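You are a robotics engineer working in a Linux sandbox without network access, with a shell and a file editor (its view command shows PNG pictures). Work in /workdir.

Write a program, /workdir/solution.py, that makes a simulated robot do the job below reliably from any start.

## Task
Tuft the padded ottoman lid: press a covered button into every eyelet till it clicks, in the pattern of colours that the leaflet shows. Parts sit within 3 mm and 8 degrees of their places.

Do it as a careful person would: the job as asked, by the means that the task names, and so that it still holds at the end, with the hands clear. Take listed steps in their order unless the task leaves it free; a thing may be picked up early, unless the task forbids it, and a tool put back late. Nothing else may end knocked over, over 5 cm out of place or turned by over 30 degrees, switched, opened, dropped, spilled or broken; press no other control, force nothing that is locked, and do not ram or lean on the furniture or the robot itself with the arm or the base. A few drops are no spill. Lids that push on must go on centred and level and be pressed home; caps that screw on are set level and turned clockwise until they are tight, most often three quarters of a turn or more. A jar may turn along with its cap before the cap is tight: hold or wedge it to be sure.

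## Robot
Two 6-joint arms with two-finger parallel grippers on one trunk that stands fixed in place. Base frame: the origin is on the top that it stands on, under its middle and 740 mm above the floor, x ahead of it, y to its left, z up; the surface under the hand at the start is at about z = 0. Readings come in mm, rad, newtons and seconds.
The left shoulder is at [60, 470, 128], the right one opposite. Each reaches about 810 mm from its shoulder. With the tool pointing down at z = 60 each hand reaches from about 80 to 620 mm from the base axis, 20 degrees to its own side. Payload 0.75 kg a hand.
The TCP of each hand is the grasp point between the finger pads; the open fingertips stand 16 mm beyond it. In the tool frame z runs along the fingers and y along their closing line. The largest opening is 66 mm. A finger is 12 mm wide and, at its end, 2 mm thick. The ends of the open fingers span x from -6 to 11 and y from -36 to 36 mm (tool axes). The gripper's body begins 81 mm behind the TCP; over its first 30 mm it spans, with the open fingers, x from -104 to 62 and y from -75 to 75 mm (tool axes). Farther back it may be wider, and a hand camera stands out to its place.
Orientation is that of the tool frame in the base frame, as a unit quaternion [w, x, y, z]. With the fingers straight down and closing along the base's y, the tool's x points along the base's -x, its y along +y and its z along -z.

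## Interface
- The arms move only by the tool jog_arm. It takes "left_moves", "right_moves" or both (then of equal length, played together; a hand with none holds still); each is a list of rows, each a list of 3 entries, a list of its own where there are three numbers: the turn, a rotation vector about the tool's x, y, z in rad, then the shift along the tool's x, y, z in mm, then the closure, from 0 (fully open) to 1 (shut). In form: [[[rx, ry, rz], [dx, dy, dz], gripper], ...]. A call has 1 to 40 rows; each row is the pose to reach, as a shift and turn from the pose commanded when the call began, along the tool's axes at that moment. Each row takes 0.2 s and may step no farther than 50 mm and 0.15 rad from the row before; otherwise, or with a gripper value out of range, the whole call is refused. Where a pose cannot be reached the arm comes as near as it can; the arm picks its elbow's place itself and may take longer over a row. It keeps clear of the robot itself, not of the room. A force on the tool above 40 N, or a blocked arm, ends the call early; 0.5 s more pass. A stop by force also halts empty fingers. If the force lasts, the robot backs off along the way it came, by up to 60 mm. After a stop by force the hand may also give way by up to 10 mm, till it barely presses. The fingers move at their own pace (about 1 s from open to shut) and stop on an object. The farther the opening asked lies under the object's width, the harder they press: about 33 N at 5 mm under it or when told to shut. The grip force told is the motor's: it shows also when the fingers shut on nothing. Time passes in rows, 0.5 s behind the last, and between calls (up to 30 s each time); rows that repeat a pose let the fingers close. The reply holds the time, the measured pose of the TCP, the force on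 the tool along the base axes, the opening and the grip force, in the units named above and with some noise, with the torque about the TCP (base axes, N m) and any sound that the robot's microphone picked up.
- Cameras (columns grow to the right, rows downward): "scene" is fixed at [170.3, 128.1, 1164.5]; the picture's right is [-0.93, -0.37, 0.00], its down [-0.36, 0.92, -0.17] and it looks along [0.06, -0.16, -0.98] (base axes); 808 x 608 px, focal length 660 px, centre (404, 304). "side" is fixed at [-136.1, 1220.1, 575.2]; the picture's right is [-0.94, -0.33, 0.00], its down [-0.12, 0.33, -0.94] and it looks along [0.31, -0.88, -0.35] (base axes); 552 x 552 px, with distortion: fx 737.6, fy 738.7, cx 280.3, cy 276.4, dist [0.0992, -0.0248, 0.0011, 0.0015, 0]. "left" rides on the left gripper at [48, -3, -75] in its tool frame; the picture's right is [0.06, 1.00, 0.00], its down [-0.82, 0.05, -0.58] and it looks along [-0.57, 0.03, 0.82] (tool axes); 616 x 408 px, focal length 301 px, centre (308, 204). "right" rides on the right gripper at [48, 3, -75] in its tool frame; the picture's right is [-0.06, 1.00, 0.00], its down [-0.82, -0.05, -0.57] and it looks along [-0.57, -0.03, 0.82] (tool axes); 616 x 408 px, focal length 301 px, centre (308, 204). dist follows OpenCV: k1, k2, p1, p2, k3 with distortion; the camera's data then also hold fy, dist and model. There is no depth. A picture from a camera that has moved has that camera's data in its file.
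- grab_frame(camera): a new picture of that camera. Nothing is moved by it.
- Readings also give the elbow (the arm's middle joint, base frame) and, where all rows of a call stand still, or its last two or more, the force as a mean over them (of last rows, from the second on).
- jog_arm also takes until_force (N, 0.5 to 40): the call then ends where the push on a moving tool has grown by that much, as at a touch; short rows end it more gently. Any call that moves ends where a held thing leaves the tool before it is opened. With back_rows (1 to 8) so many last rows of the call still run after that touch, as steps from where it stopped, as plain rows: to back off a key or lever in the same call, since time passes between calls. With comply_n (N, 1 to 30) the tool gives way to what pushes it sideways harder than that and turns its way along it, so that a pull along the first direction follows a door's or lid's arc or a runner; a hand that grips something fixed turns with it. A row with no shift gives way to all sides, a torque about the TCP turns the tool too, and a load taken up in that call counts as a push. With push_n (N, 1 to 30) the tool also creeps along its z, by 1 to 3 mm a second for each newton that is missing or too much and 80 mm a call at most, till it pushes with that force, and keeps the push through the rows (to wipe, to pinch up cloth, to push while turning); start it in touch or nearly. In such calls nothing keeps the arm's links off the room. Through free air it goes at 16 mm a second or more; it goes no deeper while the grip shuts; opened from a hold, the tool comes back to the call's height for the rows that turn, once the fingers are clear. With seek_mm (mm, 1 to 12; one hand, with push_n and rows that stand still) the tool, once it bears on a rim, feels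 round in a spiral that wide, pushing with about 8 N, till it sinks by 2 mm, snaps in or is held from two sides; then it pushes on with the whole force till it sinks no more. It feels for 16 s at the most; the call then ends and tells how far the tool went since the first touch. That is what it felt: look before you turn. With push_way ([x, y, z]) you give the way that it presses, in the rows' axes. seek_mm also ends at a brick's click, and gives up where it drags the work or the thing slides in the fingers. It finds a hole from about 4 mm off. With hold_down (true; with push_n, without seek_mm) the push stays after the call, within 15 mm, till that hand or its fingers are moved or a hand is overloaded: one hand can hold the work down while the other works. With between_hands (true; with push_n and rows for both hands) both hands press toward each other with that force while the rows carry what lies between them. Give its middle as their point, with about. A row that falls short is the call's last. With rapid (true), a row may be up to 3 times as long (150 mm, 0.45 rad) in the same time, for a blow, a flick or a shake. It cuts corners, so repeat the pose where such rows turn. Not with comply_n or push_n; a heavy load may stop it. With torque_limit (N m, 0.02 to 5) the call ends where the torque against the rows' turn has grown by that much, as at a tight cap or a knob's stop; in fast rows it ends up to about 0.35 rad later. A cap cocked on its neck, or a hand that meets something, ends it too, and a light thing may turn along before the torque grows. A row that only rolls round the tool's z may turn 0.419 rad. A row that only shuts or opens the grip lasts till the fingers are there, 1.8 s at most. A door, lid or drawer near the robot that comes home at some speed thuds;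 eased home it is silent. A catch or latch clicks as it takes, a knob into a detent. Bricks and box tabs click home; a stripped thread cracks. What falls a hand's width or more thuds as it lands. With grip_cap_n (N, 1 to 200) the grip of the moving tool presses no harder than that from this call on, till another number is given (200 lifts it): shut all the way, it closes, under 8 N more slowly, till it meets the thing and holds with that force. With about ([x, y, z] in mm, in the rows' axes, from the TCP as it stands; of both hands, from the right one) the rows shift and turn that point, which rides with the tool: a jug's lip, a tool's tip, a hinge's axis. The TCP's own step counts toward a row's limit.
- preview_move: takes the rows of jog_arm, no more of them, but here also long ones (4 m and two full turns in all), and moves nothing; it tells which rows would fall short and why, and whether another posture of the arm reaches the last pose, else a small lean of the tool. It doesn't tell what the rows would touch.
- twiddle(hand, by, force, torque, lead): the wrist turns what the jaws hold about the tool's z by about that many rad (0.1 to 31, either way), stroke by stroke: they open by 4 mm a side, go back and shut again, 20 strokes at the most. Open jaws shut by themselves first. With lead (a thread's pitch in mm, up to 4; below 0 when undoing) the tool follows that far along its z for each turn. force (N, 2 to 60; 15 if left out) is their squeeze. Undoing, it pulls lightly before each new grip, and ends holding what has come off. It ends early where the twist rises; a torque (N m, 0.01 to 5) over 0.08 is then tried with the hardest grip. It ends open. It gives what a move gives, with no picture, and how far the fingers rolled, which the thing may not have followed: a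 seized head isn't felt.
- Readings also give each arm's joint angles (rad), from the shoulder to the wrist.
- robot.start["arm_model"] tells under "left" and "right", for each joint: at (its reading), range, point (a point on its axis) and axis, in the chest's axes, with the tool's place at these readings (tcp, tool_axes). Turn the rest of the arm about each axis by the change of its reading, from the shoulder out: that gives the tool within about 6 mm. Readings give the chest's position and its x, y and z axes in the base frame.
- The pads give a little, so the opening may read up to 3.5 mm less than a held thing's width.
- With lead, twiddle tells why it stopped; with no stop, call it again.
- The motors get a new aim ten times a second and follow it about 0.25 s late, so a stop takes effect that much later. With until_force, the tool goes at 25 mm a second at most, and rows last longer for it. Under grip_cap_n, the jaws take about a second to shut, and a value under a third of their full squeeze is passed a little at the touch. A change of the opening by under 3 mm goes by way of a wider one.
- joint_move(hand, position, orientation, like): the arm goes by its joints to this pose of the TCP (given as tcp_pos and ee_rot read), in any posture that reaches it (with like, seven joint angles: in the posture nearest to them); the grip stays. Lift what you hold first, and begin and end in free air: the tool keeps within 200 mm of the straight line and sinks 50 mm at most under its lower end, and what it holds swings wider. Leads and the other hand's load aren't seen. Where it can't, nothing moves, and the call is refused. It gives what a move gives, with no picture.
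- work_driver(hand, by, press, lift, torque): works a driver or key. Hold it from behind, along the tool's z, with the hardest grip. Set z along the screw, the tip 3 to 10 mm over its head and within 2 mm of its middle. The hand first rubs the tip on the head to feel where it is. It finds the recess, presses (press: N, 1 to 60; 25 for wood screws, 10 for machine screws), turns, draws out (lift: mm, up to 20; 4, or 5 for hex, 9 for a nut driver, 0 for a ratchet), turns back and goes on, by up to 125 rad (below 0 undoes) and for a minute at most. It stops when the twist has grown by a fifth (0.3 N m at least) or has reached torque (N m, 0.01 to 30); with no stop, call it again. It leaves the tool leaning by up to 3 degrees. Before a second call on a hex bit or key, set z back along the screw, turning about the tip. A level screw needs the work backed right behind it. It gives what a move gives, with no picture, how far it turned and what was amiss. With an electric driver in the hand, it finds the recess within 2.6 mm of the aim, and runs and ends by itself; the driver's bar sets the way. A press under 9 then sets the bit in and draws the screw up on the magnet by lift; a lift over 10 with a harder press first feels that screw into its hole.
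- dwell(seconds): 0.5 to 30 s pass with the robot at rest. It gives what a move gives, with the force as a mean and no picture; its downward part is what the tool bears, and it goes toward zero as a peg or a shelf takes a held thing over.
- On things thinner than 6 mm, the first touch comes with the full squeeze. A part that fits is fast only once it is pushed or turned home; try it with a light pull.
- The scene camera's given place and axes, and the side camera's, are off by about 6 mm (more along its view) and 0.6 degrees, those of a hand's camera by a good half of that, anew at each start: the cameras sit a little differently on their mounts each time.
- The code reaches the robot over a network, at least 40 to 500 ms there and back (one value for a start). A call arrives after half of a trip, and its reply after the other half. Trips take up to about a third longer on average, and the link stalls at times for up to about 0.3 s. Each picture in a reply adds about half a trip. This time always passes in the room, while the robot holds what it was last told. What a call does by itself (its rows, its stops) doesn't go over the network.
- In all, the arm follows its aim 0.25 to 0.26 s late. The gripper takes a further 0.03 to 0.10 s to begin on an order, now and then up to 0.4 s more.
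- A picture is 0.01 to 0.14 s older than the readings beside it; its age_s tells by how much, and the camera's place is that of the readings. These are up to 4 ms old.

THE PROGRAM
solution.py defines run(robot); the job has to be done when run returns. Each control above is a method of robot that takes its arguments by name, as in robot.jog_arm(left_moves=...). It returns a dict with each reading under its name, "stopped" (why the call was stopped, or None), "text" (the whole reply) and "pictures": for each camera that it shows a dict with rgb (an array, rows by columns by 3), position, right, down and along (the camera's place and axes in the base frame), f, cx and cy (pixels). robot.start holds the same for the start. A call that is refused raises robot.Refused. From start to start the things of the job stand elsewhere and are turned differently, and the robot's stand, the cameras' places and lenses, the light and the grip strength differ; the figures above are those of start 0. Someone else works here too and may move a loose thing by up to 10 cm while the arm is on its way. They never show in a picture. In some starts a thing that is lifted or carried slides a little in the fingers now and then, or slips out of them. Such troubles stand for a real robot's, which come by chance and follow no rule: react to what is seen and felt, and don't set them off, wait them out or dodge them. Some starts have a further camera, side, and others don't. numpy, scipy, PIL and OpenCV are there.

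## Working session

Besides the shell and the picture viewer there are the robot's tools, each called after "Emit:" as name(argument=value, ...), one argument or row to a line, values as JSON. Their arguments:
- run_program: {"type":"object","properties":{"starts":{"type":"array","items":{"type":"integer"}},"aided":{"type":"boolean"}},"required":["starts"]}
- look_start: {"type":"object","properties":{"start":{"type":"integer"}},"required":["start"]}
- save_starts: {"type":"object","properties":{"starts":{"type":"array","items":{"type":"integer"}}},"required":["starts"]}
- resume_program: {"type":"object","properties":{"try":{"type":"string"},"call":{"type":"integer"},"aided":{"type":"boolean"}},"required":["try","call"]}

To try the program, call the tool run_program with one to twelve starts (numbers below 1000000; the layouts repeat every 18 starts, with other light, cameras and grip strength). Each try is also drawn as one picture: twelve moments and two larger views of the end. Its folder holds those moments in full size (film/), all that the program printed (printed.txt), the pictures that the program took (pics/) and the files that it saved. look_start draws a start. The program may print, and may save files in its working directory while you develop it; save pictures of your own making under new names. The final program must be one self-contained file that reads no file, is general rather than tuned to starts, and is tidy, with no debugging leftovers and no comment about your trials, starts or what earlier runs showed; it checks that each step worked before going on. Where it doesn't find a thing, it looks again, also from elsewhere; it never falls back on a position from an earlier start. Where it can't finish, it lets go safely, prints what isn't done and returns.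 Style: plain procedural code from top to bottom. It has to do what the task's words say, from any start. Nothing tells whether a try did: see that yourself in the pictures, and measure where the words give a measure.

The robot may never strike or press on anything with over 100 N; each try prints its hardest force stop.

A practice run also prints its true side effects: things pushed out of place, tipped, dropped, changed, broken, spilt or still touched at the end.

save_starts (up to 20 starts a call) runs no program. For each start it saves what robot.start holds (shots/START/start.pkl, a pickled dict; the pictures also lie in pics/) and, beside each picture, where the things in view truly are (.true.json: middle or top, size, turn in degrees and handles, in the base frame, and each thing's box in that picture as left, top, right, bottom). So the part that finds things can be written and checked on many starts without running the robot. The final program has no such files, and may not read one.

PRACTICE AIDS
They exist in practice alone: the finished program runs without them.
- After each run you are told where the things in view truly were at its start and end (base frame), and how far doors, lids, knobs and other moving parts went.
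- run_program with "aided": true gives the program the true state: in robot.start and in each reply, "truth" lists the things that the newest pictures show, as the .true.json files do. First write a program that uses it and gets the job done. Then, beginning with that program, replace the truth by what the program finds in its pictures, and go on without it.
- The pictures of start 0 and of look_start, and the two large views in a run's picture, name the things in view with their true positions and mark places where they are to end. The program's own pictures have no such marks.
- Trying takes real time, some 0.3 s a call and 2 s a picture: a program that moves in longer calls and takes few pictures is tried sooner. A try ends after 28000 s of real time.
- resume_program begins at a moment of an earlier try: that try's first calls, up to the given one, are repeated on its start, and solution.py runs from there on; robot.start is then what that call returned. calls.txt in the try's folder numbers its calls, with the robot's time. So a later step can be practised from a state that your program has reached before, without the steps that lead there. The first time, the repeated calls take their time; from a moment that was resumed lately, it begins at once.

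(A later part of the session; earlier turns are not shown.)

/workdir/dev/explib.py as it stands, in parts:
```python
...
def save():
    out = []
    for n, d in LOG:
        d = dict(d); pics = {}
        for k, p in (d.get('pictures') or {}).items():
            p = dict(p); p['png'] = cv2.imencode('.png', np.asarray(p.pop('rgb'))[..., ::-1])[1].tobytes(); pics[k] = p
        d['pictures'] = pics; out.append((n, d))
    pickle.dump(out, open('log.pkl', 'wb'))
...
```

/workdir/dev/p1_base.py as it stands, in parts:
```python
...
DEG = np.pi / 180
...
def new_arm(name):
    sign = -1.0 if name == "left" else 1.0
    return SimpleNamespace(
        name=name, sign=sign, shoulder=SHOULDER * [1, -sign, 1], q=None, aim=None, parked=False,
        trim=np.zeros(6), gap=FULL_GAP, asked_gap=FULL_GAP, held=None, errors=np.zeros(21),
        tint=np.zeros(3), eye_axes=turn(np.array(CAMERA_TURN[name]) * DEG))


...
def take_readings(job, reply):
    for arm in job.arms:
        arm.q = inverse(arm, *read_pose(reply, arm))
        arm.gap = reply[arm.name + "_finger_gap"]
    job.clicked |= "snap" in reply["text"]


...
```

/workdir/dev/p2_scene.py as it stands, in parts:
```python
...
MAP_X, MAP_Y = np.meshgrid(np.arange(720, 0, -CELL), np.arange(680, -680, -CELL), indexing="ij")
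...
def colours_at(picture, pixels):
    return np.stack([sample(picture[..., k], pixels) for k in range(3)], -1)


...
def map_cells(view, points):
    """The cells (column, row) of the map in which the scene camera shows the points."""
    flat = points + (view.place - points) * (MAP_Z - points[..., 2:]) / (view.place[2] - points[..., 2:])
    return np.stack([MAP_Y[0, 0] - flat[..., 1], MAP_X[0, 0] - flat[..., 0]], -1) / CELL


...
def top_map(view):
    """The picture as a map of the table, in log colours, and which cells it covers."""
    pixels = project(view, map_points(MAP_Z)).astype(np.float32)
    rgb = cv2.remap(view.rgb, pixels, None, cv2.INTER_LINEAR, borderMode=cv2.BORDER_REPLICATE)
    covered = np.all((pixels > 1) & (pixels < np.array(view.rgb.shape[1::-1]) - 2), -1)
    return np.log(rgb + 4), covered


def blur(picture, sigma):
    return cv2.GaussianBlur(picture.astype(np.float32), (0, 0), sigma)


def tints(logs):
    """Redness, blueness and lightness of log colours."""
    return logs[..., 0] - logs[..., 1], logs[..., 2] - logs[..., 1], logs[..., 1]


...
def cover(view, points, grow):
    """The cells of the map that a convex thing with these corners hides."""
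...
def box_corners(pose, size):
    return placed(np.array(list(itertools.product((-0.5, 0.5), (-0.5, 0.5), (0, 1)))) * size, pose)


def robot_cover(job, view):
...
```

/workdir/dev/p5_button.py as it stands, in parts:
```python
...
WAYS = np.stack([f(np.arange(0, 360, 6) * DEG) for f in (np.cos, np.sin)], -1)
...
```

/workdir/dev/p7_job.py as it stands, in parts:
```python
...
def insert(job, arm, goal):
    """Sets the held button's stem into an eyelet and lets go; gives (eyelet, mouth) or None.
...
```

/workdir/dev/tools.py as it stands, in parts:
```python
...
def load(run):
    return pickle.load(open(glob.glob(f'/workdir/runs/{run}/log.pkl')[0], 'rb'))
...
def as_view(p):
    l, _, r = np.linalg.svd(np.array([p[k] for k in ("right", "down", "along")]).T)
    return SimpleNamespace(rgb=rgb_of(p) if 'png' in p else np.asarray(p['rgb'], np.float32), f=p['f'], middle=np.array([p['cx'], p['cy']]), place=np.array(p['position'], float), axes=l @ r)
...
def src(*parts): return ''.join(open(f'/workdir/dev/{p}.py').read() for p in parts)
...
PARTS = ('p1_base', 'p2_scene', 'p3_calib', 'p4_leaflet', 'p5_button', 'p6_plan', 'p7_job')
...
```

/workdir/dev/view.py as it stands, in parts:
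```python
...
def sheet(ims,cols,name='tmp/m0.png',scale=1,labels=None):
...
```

View /workdir/tmp/m0.png

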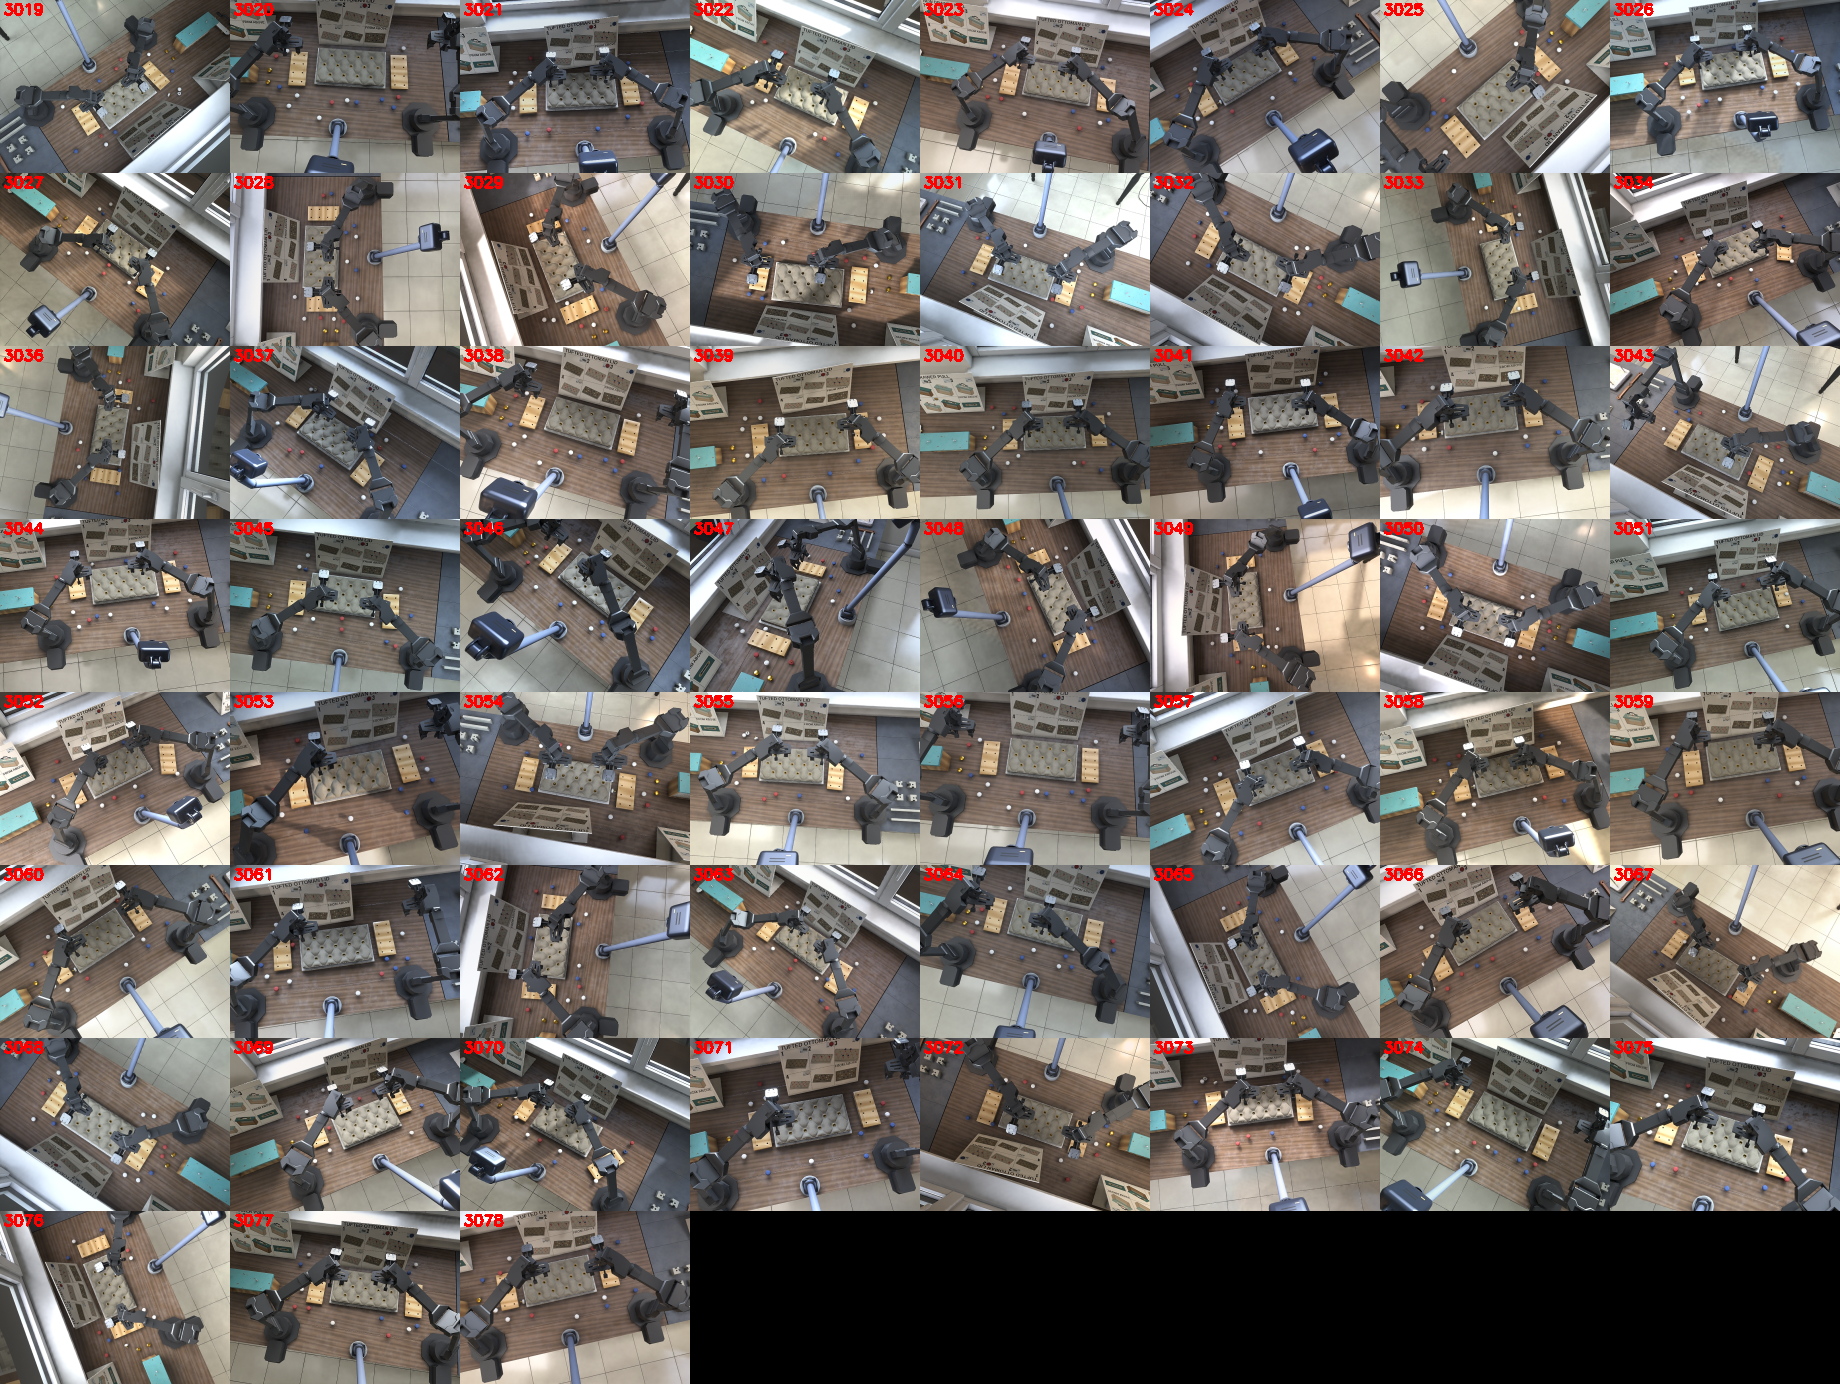

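```bash
cd /workdir && cat > tmp/sh.py <<'EOF'
import sys,os; sys.path.insert(0,'/workdir/dev')
from tools import *
exec(src(*PARTS))
def shot(k):
    S=pickle.load(open(f'/workdir/shots/{k}/start.pkl','rb'))
    v=as_view(S['pictures']['scene'])
    T=json.load(open(f'/workdir/shots/{k}/pics/000_scene.true.json'))['things']
    job=SimpleNamespace(robot=None, arms=[new_arm("left"), new_arm("right")], scene=None, lid=None, pattern=None, loose=[], seated=np.zeros(13,bool), clicked=False, empty_places=[], hard_places=[], tried_grasps=[])
    take_readings(job,S)
    lid=[t for t in T if 'lid' in t['name']][0]
    pose=np.array([*lid['centre'][:2],((lid['yaw']+90+90)%180-90)*DEG])
    B=[t for t in T if t['name']=='covered button']
    # true camera from boxes
    P=np.array([t['centre'] for t in B]); px=np.array([[(t['box'][0]+t['box'][2])/2-0.5,(t['box'][1]+t['box'][3])/2-0.5] for t in B])
    return S,v,T,job,pose,B,px
ALL=sorted(int(k) for k in os.listdir('/workdir/shots'))
EOF
cat > tmp/s2.py <<'EOF'
exec(open('/workdir/tmp/sh.py').read())
import matplotlib
EOF
python3 tmp/s2.py 2>&1 | tail -1; cat > tmp/s2.py <<'EOF'
exec(open('/workdir/tmp/sh.py').read())
rows=[]
for k in ALL:
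    S,v,T,job,pose,B,px=shot(k)
    logs,cov=top_map(v)
    hid=robot_cover(job,v)
    m=cover(v,box_corners(pose,(150,340,45)),0)
    if (m&~hid).sum()>300: m&=~hid
    cloth=np.median(logs[m],0)
    L=np.log(blur(v.rgb,0.8)+4)
    for t,p in zip(B,px):
        c=map_cells(v,np.array(t['centre']))
        c=np.round(c).astype(int)
        if not(0<=c[0]<hid.shape[1] and 0<=c[1]<hid.shape[0]) or hid[c[1],c[0]]: continue
        head=np.median(colours_at(L,p+2.5*WAYS),0); ar=np.median(colours_at(L,p+15*WAYS),0)
        rows.append((k,*t['centre'],*head,*ar,*cloth))
R=np.array(rows); np.save('tmp/cols.npy',R); print(R.shape)
EOF
OMP_NUM_THREADS=1 python3 tmp/s2.py
cat > tmp/s3.py <<'EOF'
exec(open('/workdir/tmp/sh.py').read())
R=np.load('tmp/cols.npy'); head,ar,cl=R[:,4:7],R[:,7:10],R[:,10:13]
r,b,_=tints(head); col=np.where(r>0.3,0,np.where(b>0.3,2,1))
ims=[]
for name,X in (('head-cloth',head-cl),('head-around',head-ar),('raw',head),('around-cloth',ar-cl)):
    im=np.full((700,700,3),255,np.uint8)
    for g in np.arange(-1,1.01,0.1):
        w=2 if abs(g)<1e-6 else 1
        cv2.line(im,(int(300+g*400),0),(int(300+g*400),700),(200,)*3,w); cv2.line(im,(0,int(500-g*400)),(700,int(500-g*400)),(200,)*3,w)
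    r,b,_=tints(X)
    for x,y,c,k in zip(r,b,col,R[:,0]): cv2.circle(im,(int(300+x*400),int(500-y*400)),4 if k==2020 else 2,[(255,0,0),(0,0,0),(0,0,255)][c],-1 if k!=2020 else 1)
    cv2.putText(im,name,(10,30),0,0.8,(0,0,0),2); ims.append(im)
sheet(ims,2)
EOF
python3 tmp/s3.py
```

```text
ModuleNotFoundError: No module named 'matplotlib'Traceback (most recent call last):
  File "/workdir/tmp/s2.py", line 4, in <module>
    S,v,T,job,pose,B,px=shot(k)
                        ~~~~^^^
  File "<string>", line 14, in shot
KeyError: 'box'
Traceback (most recent call last):
  File "/workdir/tmp/s3.py", line 2, in <module>
    R=np.load('tmp/cols.npy'); head,ar,cl=R[:,4:7],R[:,7:10],R[:,10:13]
FileNotFoundError: [Errno 2] No such file or directory: 'tmp/cols.npy'
```

View /workdir/tmp/m0.png

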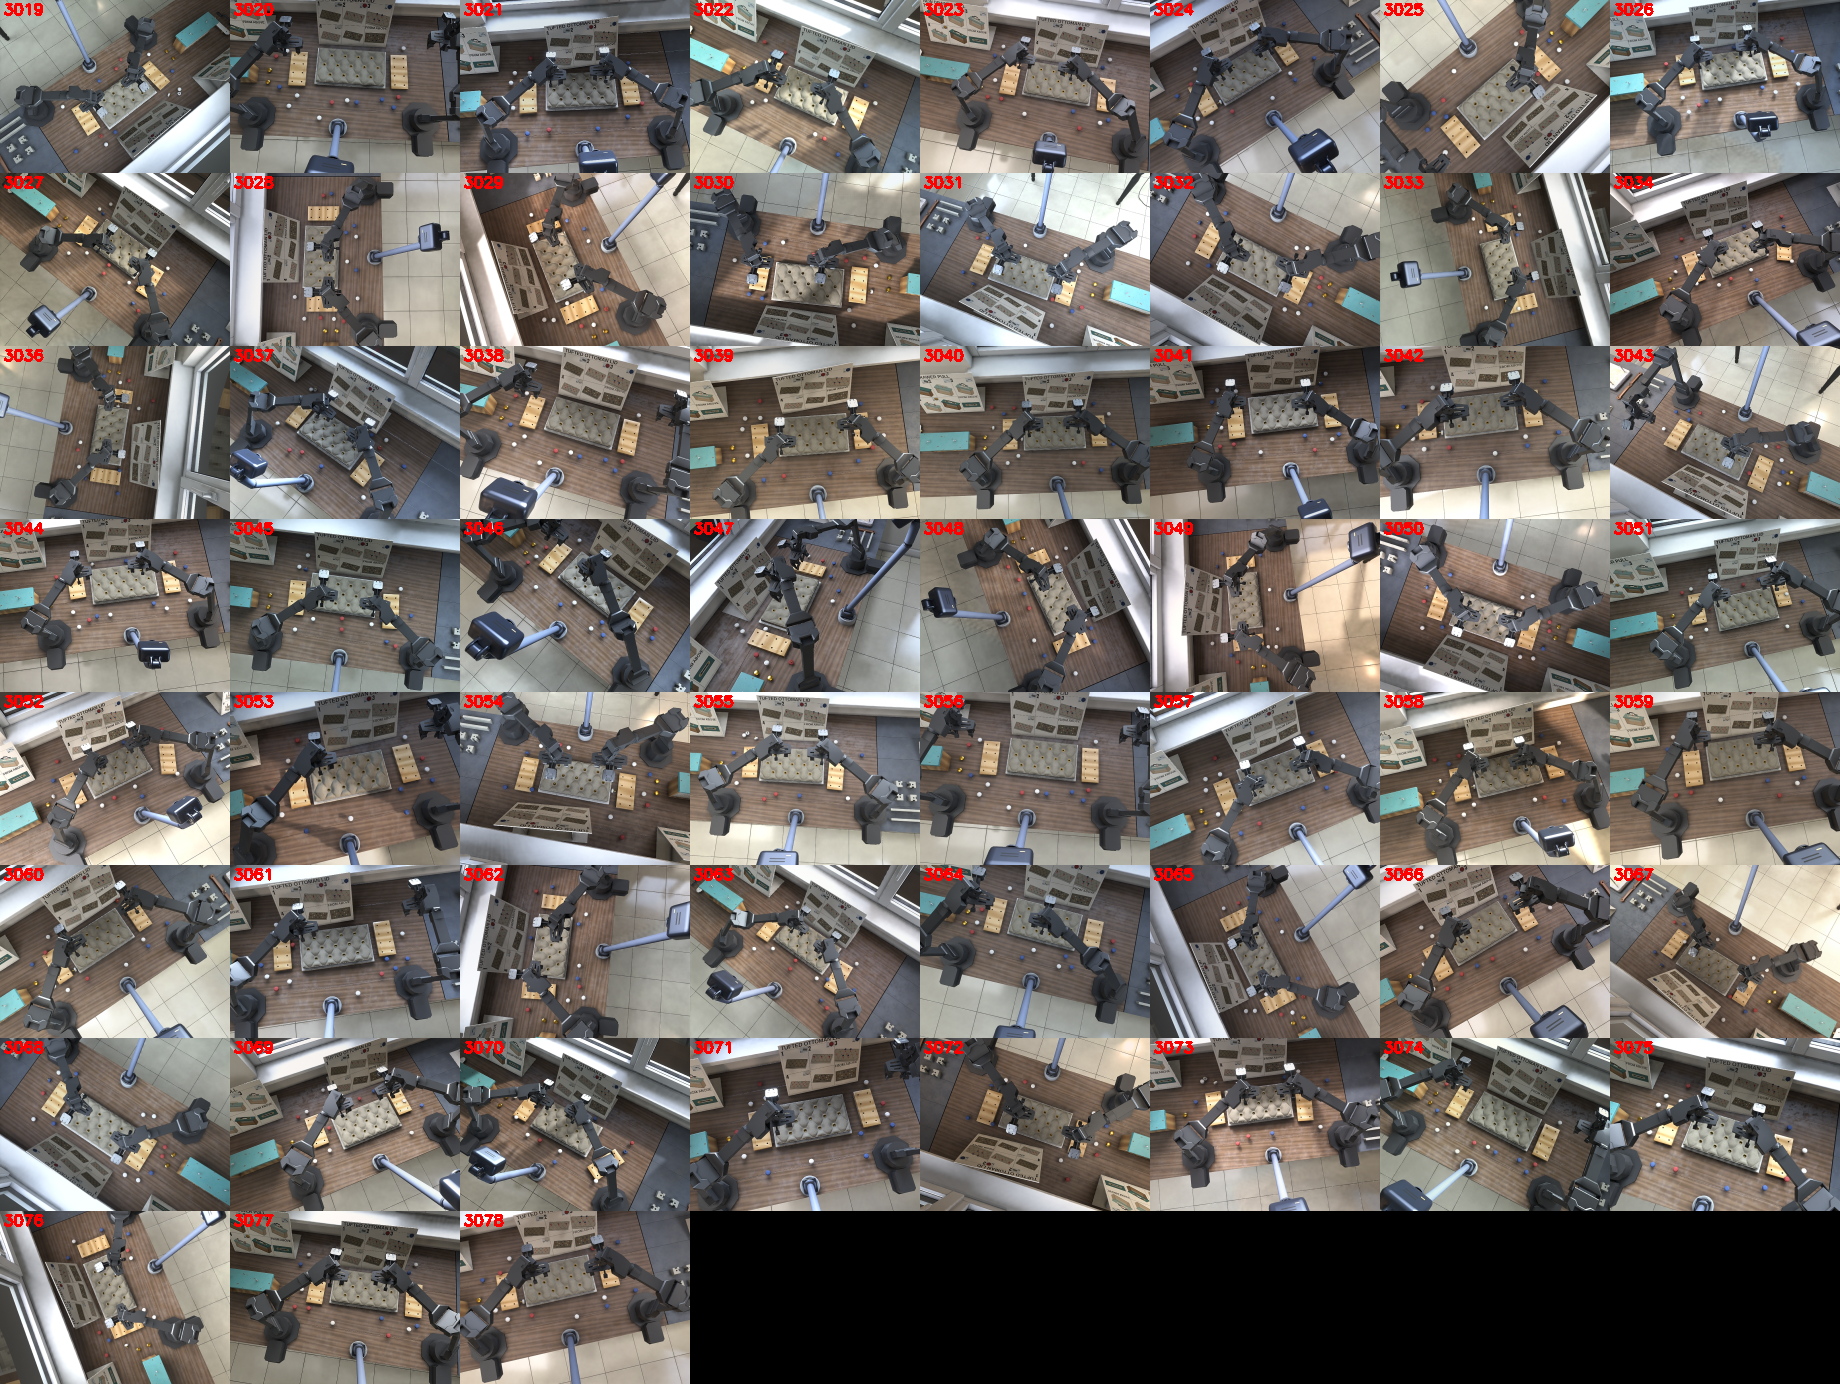

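```bash
cd /workdir && sed -i "s/if t\['name'\]=='covered button'\]/if t['name']=='covered button' and 'box' in t]/" tmp/sh.py && OMP_NUM_THREADS=1 python3 tmp/s2.py && python3 tmp/s3.py && echo ok
```

```text
(1004, 13)
ok
```

View /workdir/tmp/m0.png

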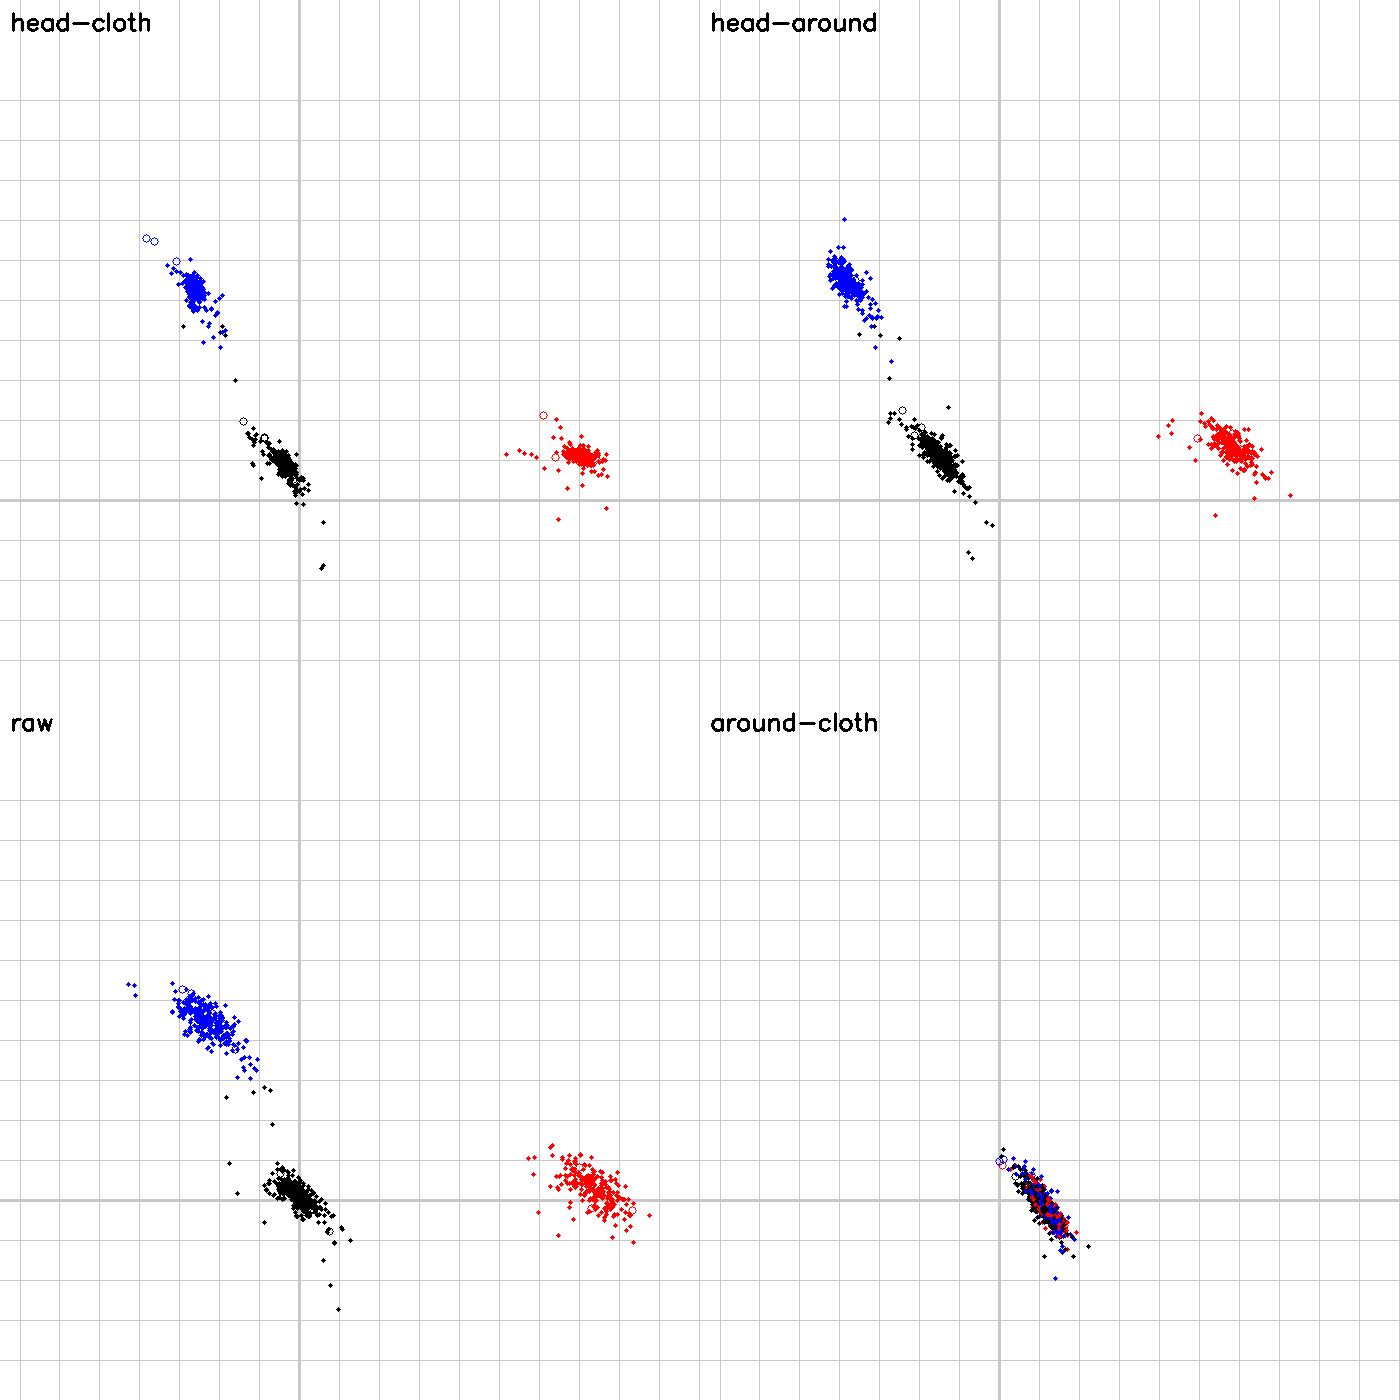

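```bash
cd /workdir && cat tmp/v9.py; cat tmp/tr.py | head -30; python3 tmp/tr.py 021_start2020 | cut -c1-200 | head -60
```

```text
# survey pictures with the found things drawn: v9.py RUN call...
import sys; sys.path.insert(0,'/workdir/dev')
from tools import *
exec(src(*PARTS))
L=load(sys.argv[1]); S=scenes(L); N=notes(L,'survey'); ims=[]; lab=[]
for n in map(int,sys.argv[2:]):
    k=max(i for i,s in enumerate(N) if s.n<=n); v=S[k]; job=N[k].job
    if job.scene is not None: v.place,v.axes=job.scene
    im=cv2.resize(u8(255*(v.rgb/255)**.8),None,fx=1.6,fy=1.6,interpolation=cv2.INTER_CUBIC)
    def P(p): return np.round((project(v,p)+.5)*1.6-.5).astype(np.int32)
    for pose,size,col in [(job.lid,LID_SIZE,(0,255,0))]+[(b,BLOCK_SIZE,(255,255,0)) for b in job.blocks]+[(p,s,(255,0,255)) for p,s in job.clutter]:
        cv2.polylines(im,[cv2.convexHull(P(box_corners(pose,np.array(size))[0::2]))],True,col,1)
    cv2.polylines(im,[P(placed(np.array([on_leaflet(-210,0),on_leaflet(210,0),on_leaflet(210,300),on_leaflet(-210,300)]),job.leaflet))],True,(0,255,255),1)
    for b in job.loose:
        cv2.circle(im,tuple(P(b.centre).tolist()),16,(0,255,0),1); cv2.putText(im,'%s%.1f'%(b.colour[0],b.score),tuple((P(b.centre)+[14,-8]).tolist()),0,.45,(0,255,0),1)
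    ims.append(im); lab.append(str(N[k].n)); print(N[k].n,[(np.round(p),s) for p,s in job.clutter])
sheet(ims,1 if len(ims)<3 else 2,'tmp/m0.png',1 if len(ims)<3 else .75,lab)
# one line for each turn of a run
import sys,re
for run in sys.argv[1:]:
    print('==',run); line=''
    for l in open(f'/workdir/runs/{run}/trace.txt'):
        n,t,rest=l.split(None,2); rest=rest.strip()
        w=rest.split()
        if w[0]=='----':
            print(line); line='%s %s %s'%(n,w[2][0],re.search(r'\[.*?\]',rest).group(0).replace('. ',' ').replace('  ',' ').replace('.]',']'))
        elif w[0]=='inspect': line+=' I'+(w[2][0]+':'+w[-2] if w[1]=='True' else 'F')
        elif w[0]=='pick': line+=' P'+w[2][0]+('S' if ' stem ' in rest else 'E' if ' edge ' in rest else '')+re.search(r' s(-?\d+)',rest).group(1)+('' if 'direct True' in rest else 'X')+('' if w[1]=='True' else '!F(%s)'%w[-1])
        elif w[0]=='measure_hold': line+=' m'+(re.search(r' s(-?\d+)',rest).group(1) if w[1]=='True' else 'F')
        elif w[0]=='hover': line+=' H'+w[1]
        elif w[0]=='descend': line+=' d'+str(round(float(w[1])))
        elif w[0]=='press': line+=' PRESS' if w[1]=='True' else ' press!F'
        elif w[0]=='plan_lay_down': line+=' LAY'+('' if w[1]=='True' else '!F')
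        elif w[0]=='travel': line+=' tF'
        elif w[0]=='find_mouth': line+=' mouthF'
        elif w[0]=='search': line+=' SEARCH'+rest[6:]
        elif w[0]=='!!': line+='' if 'touch' in rest else ' !!'+rest[3:90]
        elif w[0]=='line_up': line+='' if w[1]=='True' else ' luF'
        else: line+=' '+rest
    print(line)
== 021_start2020
 calibrate True [358.1  -4.5  -1.9] read_pattern wbbwrwrwrwbbw
49 r [ 346 -430  22] Ir:t0 d1 m22 Pr23 m22 mouthF m22 mouthF m22 mouthF m22 mouthF m22 mouthF HNone LAY m22 d5
82 r [140 -74 22] Ir:t59 d-2 m36 Pr38 m37 mouthF m37 H4 d-1 d7 PRESS
108 r [358 398 22] Il:t0 d0 m22 Pl23 m20 mouthF m20 mouthF m20 mouthF m19 mouthF m21 mouthF HNone LAY m21 d4
140 r [208 420 22] Il:t0 d0 m22 Pl23 m21 mouthF m20 mouthF m21 mouthF m22 mouthF m22 mouthF HNone LAY m22 d2
173 r [528 344 22] Il:t57 d0 m31 Pl30 m31 H6 d2 d8 PRESS
199 r [146 178 22] Il:t59 d0 m30 Pl30 m30 H8 d6 d9 d6 PRESS
224 b [124 86 22] Ir:t0 d0 m21 Pr23 m20 mouthF m21 mouthF m21 H11 d-1 d8 PRESS
254 b [ 190 -168  22] Il:t3 d3 m22 Pl23 m21 mouthF m20 mouthF m20 mouthF m20 H2 d1 d7 PRESS
290 b [ 134 -216  22] Ir:t0 d0 m30 Pr30 m29 mouthF m29 mouthF m29 mouthF m29 mouthF m29 mouthF HNone LAY!F m29 d4
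323 b [ 292 -444  22] Ir:t0 d0 m14 Pr15 m15 mouthF m12 mouthF m11 mouthF m11 mouthF m11 mouthF HNone LAY m12 d3
357 b [ 506 -358  22] Ir:t59 d-1 m29 Pr30 m29 mouthF m30 mouthF m30 H1 d1 d7 PRESS SEARCH [ 116. -174.   22.]
407 b [ 116 -174  22] Ir:t177
415 b [ 110 -178  22] Ir:t179 d-1 PrS150X LAY d1
435 b [ 528 -364  22] Ir:t180 d1 PrS142X LAY d2
450 b [ 530 -414  22] Ir:t100 d0 m82 Pr82X LAY m80 d3
469 b [ 480 -418  22] Ir:t58 d0 m29 Pr30 m30 mouthF m31 H10 d2 d8 PRESS
496 w [530 262 22] Il:t1 d1 m22 Pl23 m21 H12 d1 d7 PRESS
520 w [272 404 22] Il:t0 d-1 m23 Pl23 m21 mouthF m22 mouthF m21 mouthF m20 H3 d0 d7 PRESS
556 w [186 28 22] Il:t0 d0 m21 Pl23 m20 mouthF m21 mouthF m21 mouthF m21 mouthF m20 mouthF HNone LAY m19 d2
589 w [466 402 22] Il:t0 d0 m22 Pl23 m22 mouthF m22 mouthF m22 H5 d-2 d7 PRESS
619 w [140 154 22] Il:t59 d0 m30 Pl30 m29 mouthF m29 mouthF m30 mouthF m30 mouthF m30 mouthF HNone LAY m30 d5
652 w [138 60 22] Il:t58 d1 m31 Pl30 m31 mouthF m30 H0 d0 d8 PRESS
678 w [118 272 22] Il:t0 d0 m23 Pl23 m22 mouthF m22 mouthF m22 mouthF m22 mouthF m22 mouthF HNone LAY m22 d4
711 w [ 88 116 22] Il:t57 d0 m23 Pl23 m23 mouthF m23 mouthF m23 H7 d0 d7 PRESS
738 w [ 443.9 -258.8  28 ] IF
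746 w [298.6 282.2 28 ] IF
753 w [258.9 294.1 28 ] IF
760 w [ 443.9 -258.8  28 ] IF SEARCH [449.8  22.1  57. ]
772 w [449.8 22.1 57 ] IF SEARCH [449.9  24.2  57. ]
787 w [449.9 24.2 57 ] IF SEARCH [268.5 175.7  57. ]
804 w [268.5 175.7 57 ] IF SEARCH [259.9 333.5  28. ]
819 w [259.9 333.5 28 ] IF SEARCH [259.9 333.5  28. ]
833 w [259.9 333.5 28 ] IF SEARCH [259.8 273.6  28. ]
849 w [259.8 273.6 28 ] IF SEARCH [316. 258.  22.]
859 w [316 258 22] IF
866 w [298.6 282.2 28 ] IF SEARCH [482. 668.  22.]
889 w [482 668 22] IF SEARCH [230.  32.  22.]
914 w [230 32 22] IF SEARCH [ 516. -150.   22.]
954 w [ 516 -150  22] IF SEARCH [440.3 347.   28. ]
978 w [440.3 347  28 ] IF SEARCH [ 444.5 -285.2   28. ]
1011 w [ 444.5 -285.2  28 ] IF SEARCH [ 257.7 -181.7   57. ]
1042 w [ 257.7 -181.7  57 ] IF
1049 w [194 226 22] IF
```

```bash
cd /workdir && OMP_NUM_THREADS=1 python3 tmp/v9.py 021_start2020 407
```

```text
385 [(array([ 30., -58.,   0.]), array([20., 16., 25.])), (array([ 51., -39.,   0.]), array([14., 14., 25.])), (array([  54., -400.,    0.]), array([108., 140., 270.])), (array([113., 675.,   0.]), array([16., 28., 25.])), (array([ 146., -383.,    0.]), array([18., 18., 25.])), (array([ 117., -203.,    0.]), array([ 76., 200., 270.])), (array([ 215., -309.,    0.]), array([14., 16., 25.])), (array([ 213., -202.,    0.]), array([18., 40., 25.])), (array([ 217., -262.,    0.]), array([14., 18., 25.])), (array([ 217., -170.,    0.]), array([14., 20., 25.])), (array([ 217., -348.,    0.]), array([18., 32., 25.])), (array([ 226., -238.,    0.]), array([16., 16., 25.])), (array([255., 484.,   0.]), array([32., 30., 25.])), (array([329., 484.,   0.]), array([32., 34., 25.])), (array([ 309., -378.,    0.]), array([92., 20., 25.])), (array([305., 669.,   0.]), array([176., 238., 270.])),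 (array([507., 633.,   0.]), array([14., 14., 25.])), (array([ 317., -656.,    0.]), array([420., 262., 270.])), (array([540., 594.,   0.]), array([100., 254., 270.])), (array([ 628., -565.,    0.]), array([14., 18., 25.]))]
```

View /workdir/tmp/m0.png

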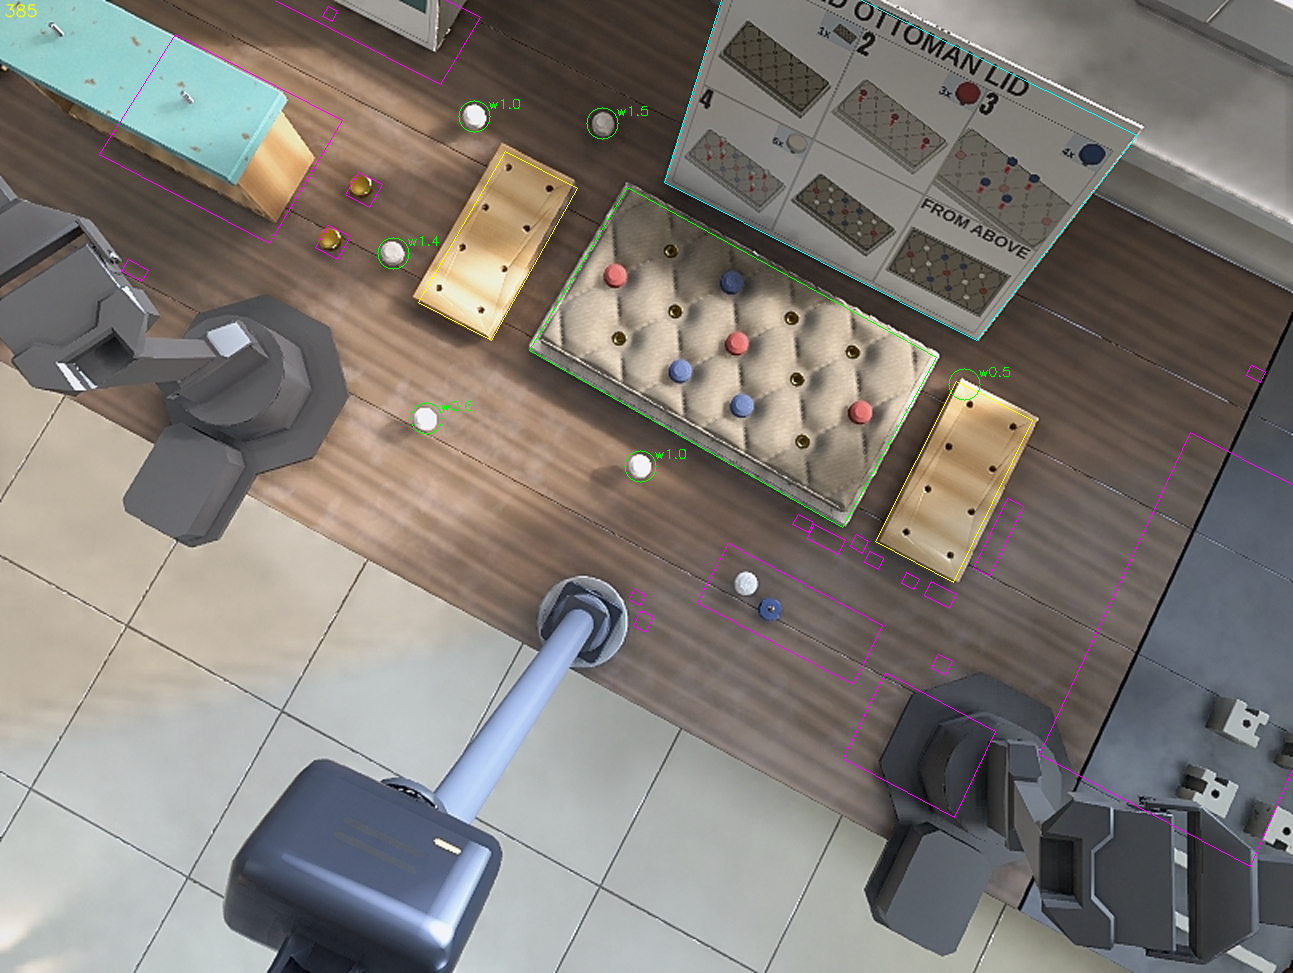

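```bash
cd /workdir && cat > tmp/s4.py <<'EOF'
import json,glob,collections,numpy as np
D=collections.defaultdict(set)
for f in glob.glob('/workdir/shots/*/pics/*.true.json'):
    for t in json.load(open(f))['things']:
        if 'centre' in t: D[t['name']].add((*t['centre'],*t.get('size',(0,0,0))))
        else: D[t['name']+'?'].add((0,)*6)
for n,s in D.items():
    a=np.array(list(s)); print(n,len(a),'x',a[:,0].min(),a[:,0].max(),'|y|',abs(a[:,1]).min(),abs(a[:,1]).max(),'y',a[:,1].min(),a[:,1].max(),'size',a[:,3:].max(0))
EOF
python3 tmp/s4.py
cat > tmp/s5.py <<'EOF'
exec(open('/workdir/tmp/sh.py').read())
ims=[];lab=[]
for k in map(int,sys.argv[1:]):
    S,v,T,job,pose,B,px=shot(k)
    logs,cov=top_map(v); hid=robot_cover(job,v)
    m=cover(v,box_corners(pose,(150,340,45)),0)
    if (m&~hid).sum()>300: m&=~hid
    logs-=np.median(logs[m],0); logs=blur(logs,1.5)
    wood=cov&~hid&(MAP_X>60)&(MAP_X<pose[0]-140)&(abs(MAP_Y)<400)
    wood|=cov&~hid&(MAP_X>520)&(MAP_X<620)&(abs(MAP_Y-pose[1])>330)&(abs(MAP_Y)<430)
    side=cov&~hid&(MAP_X>400)&(MAP_X<660)&(MAP_Y>560)
    im=np.full((400,400,3),255,np.uint8)
    for g in np.arange(-1,1.01,0.1):
        w=2 if abs(g)<1e-6 else 1
        cv2.line(im,(int(200+g*700),0),(int(200+g*700),700),(200,)*3,w); cv2.line(im,(0,int(200-g*700)),(700,int(200-g*700)),(200,)*3,w)
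    for mk,c in ((side,(0,160,0)),(wood,(200,0,0))):
        r,b,_=tints(logs[mk]); x=np.clip(200+r*700,0,399).astype(int); y=np.clip(200-b*700,0,399).astype(int); im[y,x]=c
    cv2.line(im,(int(200+700*(0.04+0.45*0.3)),int(200+700*0.3)),(int(200+700*(0.04-0.45*0.09)),int(200-700*0.09)),(0,0,255),1)
    ims.append(im); lab.append(k)
sheet(ims,4,labels=lab)
EOF
OMP_NUM_THREADS=1 python3 tmp/s5.py 2020 3009 3013 3014 3022 3026 3029 3030 3050 3073 3075 3002
```

```text
padded ottoman lid 14 x 278.0 386.0 |y| 0.0 77.0 y -77.0 47.0 size [424. 234.  50.]
covered button 281 x 47.0 614.0 |y| 2.0 514.0 y -514.0 450.0 size [26. 26. 30.]
button block 15 x 252.0 387.0 |y| 205.0 405.0 y -405.0 329.0 size [100. 215.  22.]
leaflet 15 x 581.0 626.0 |y| 0.0 102.0 y -102.0 50.0 size [420. 193. 265.]
thumb nut 1 x 330.0 330.0 |y| 480.0 480.0 y 480.0 480.0 size [26. 26. 16.]
```

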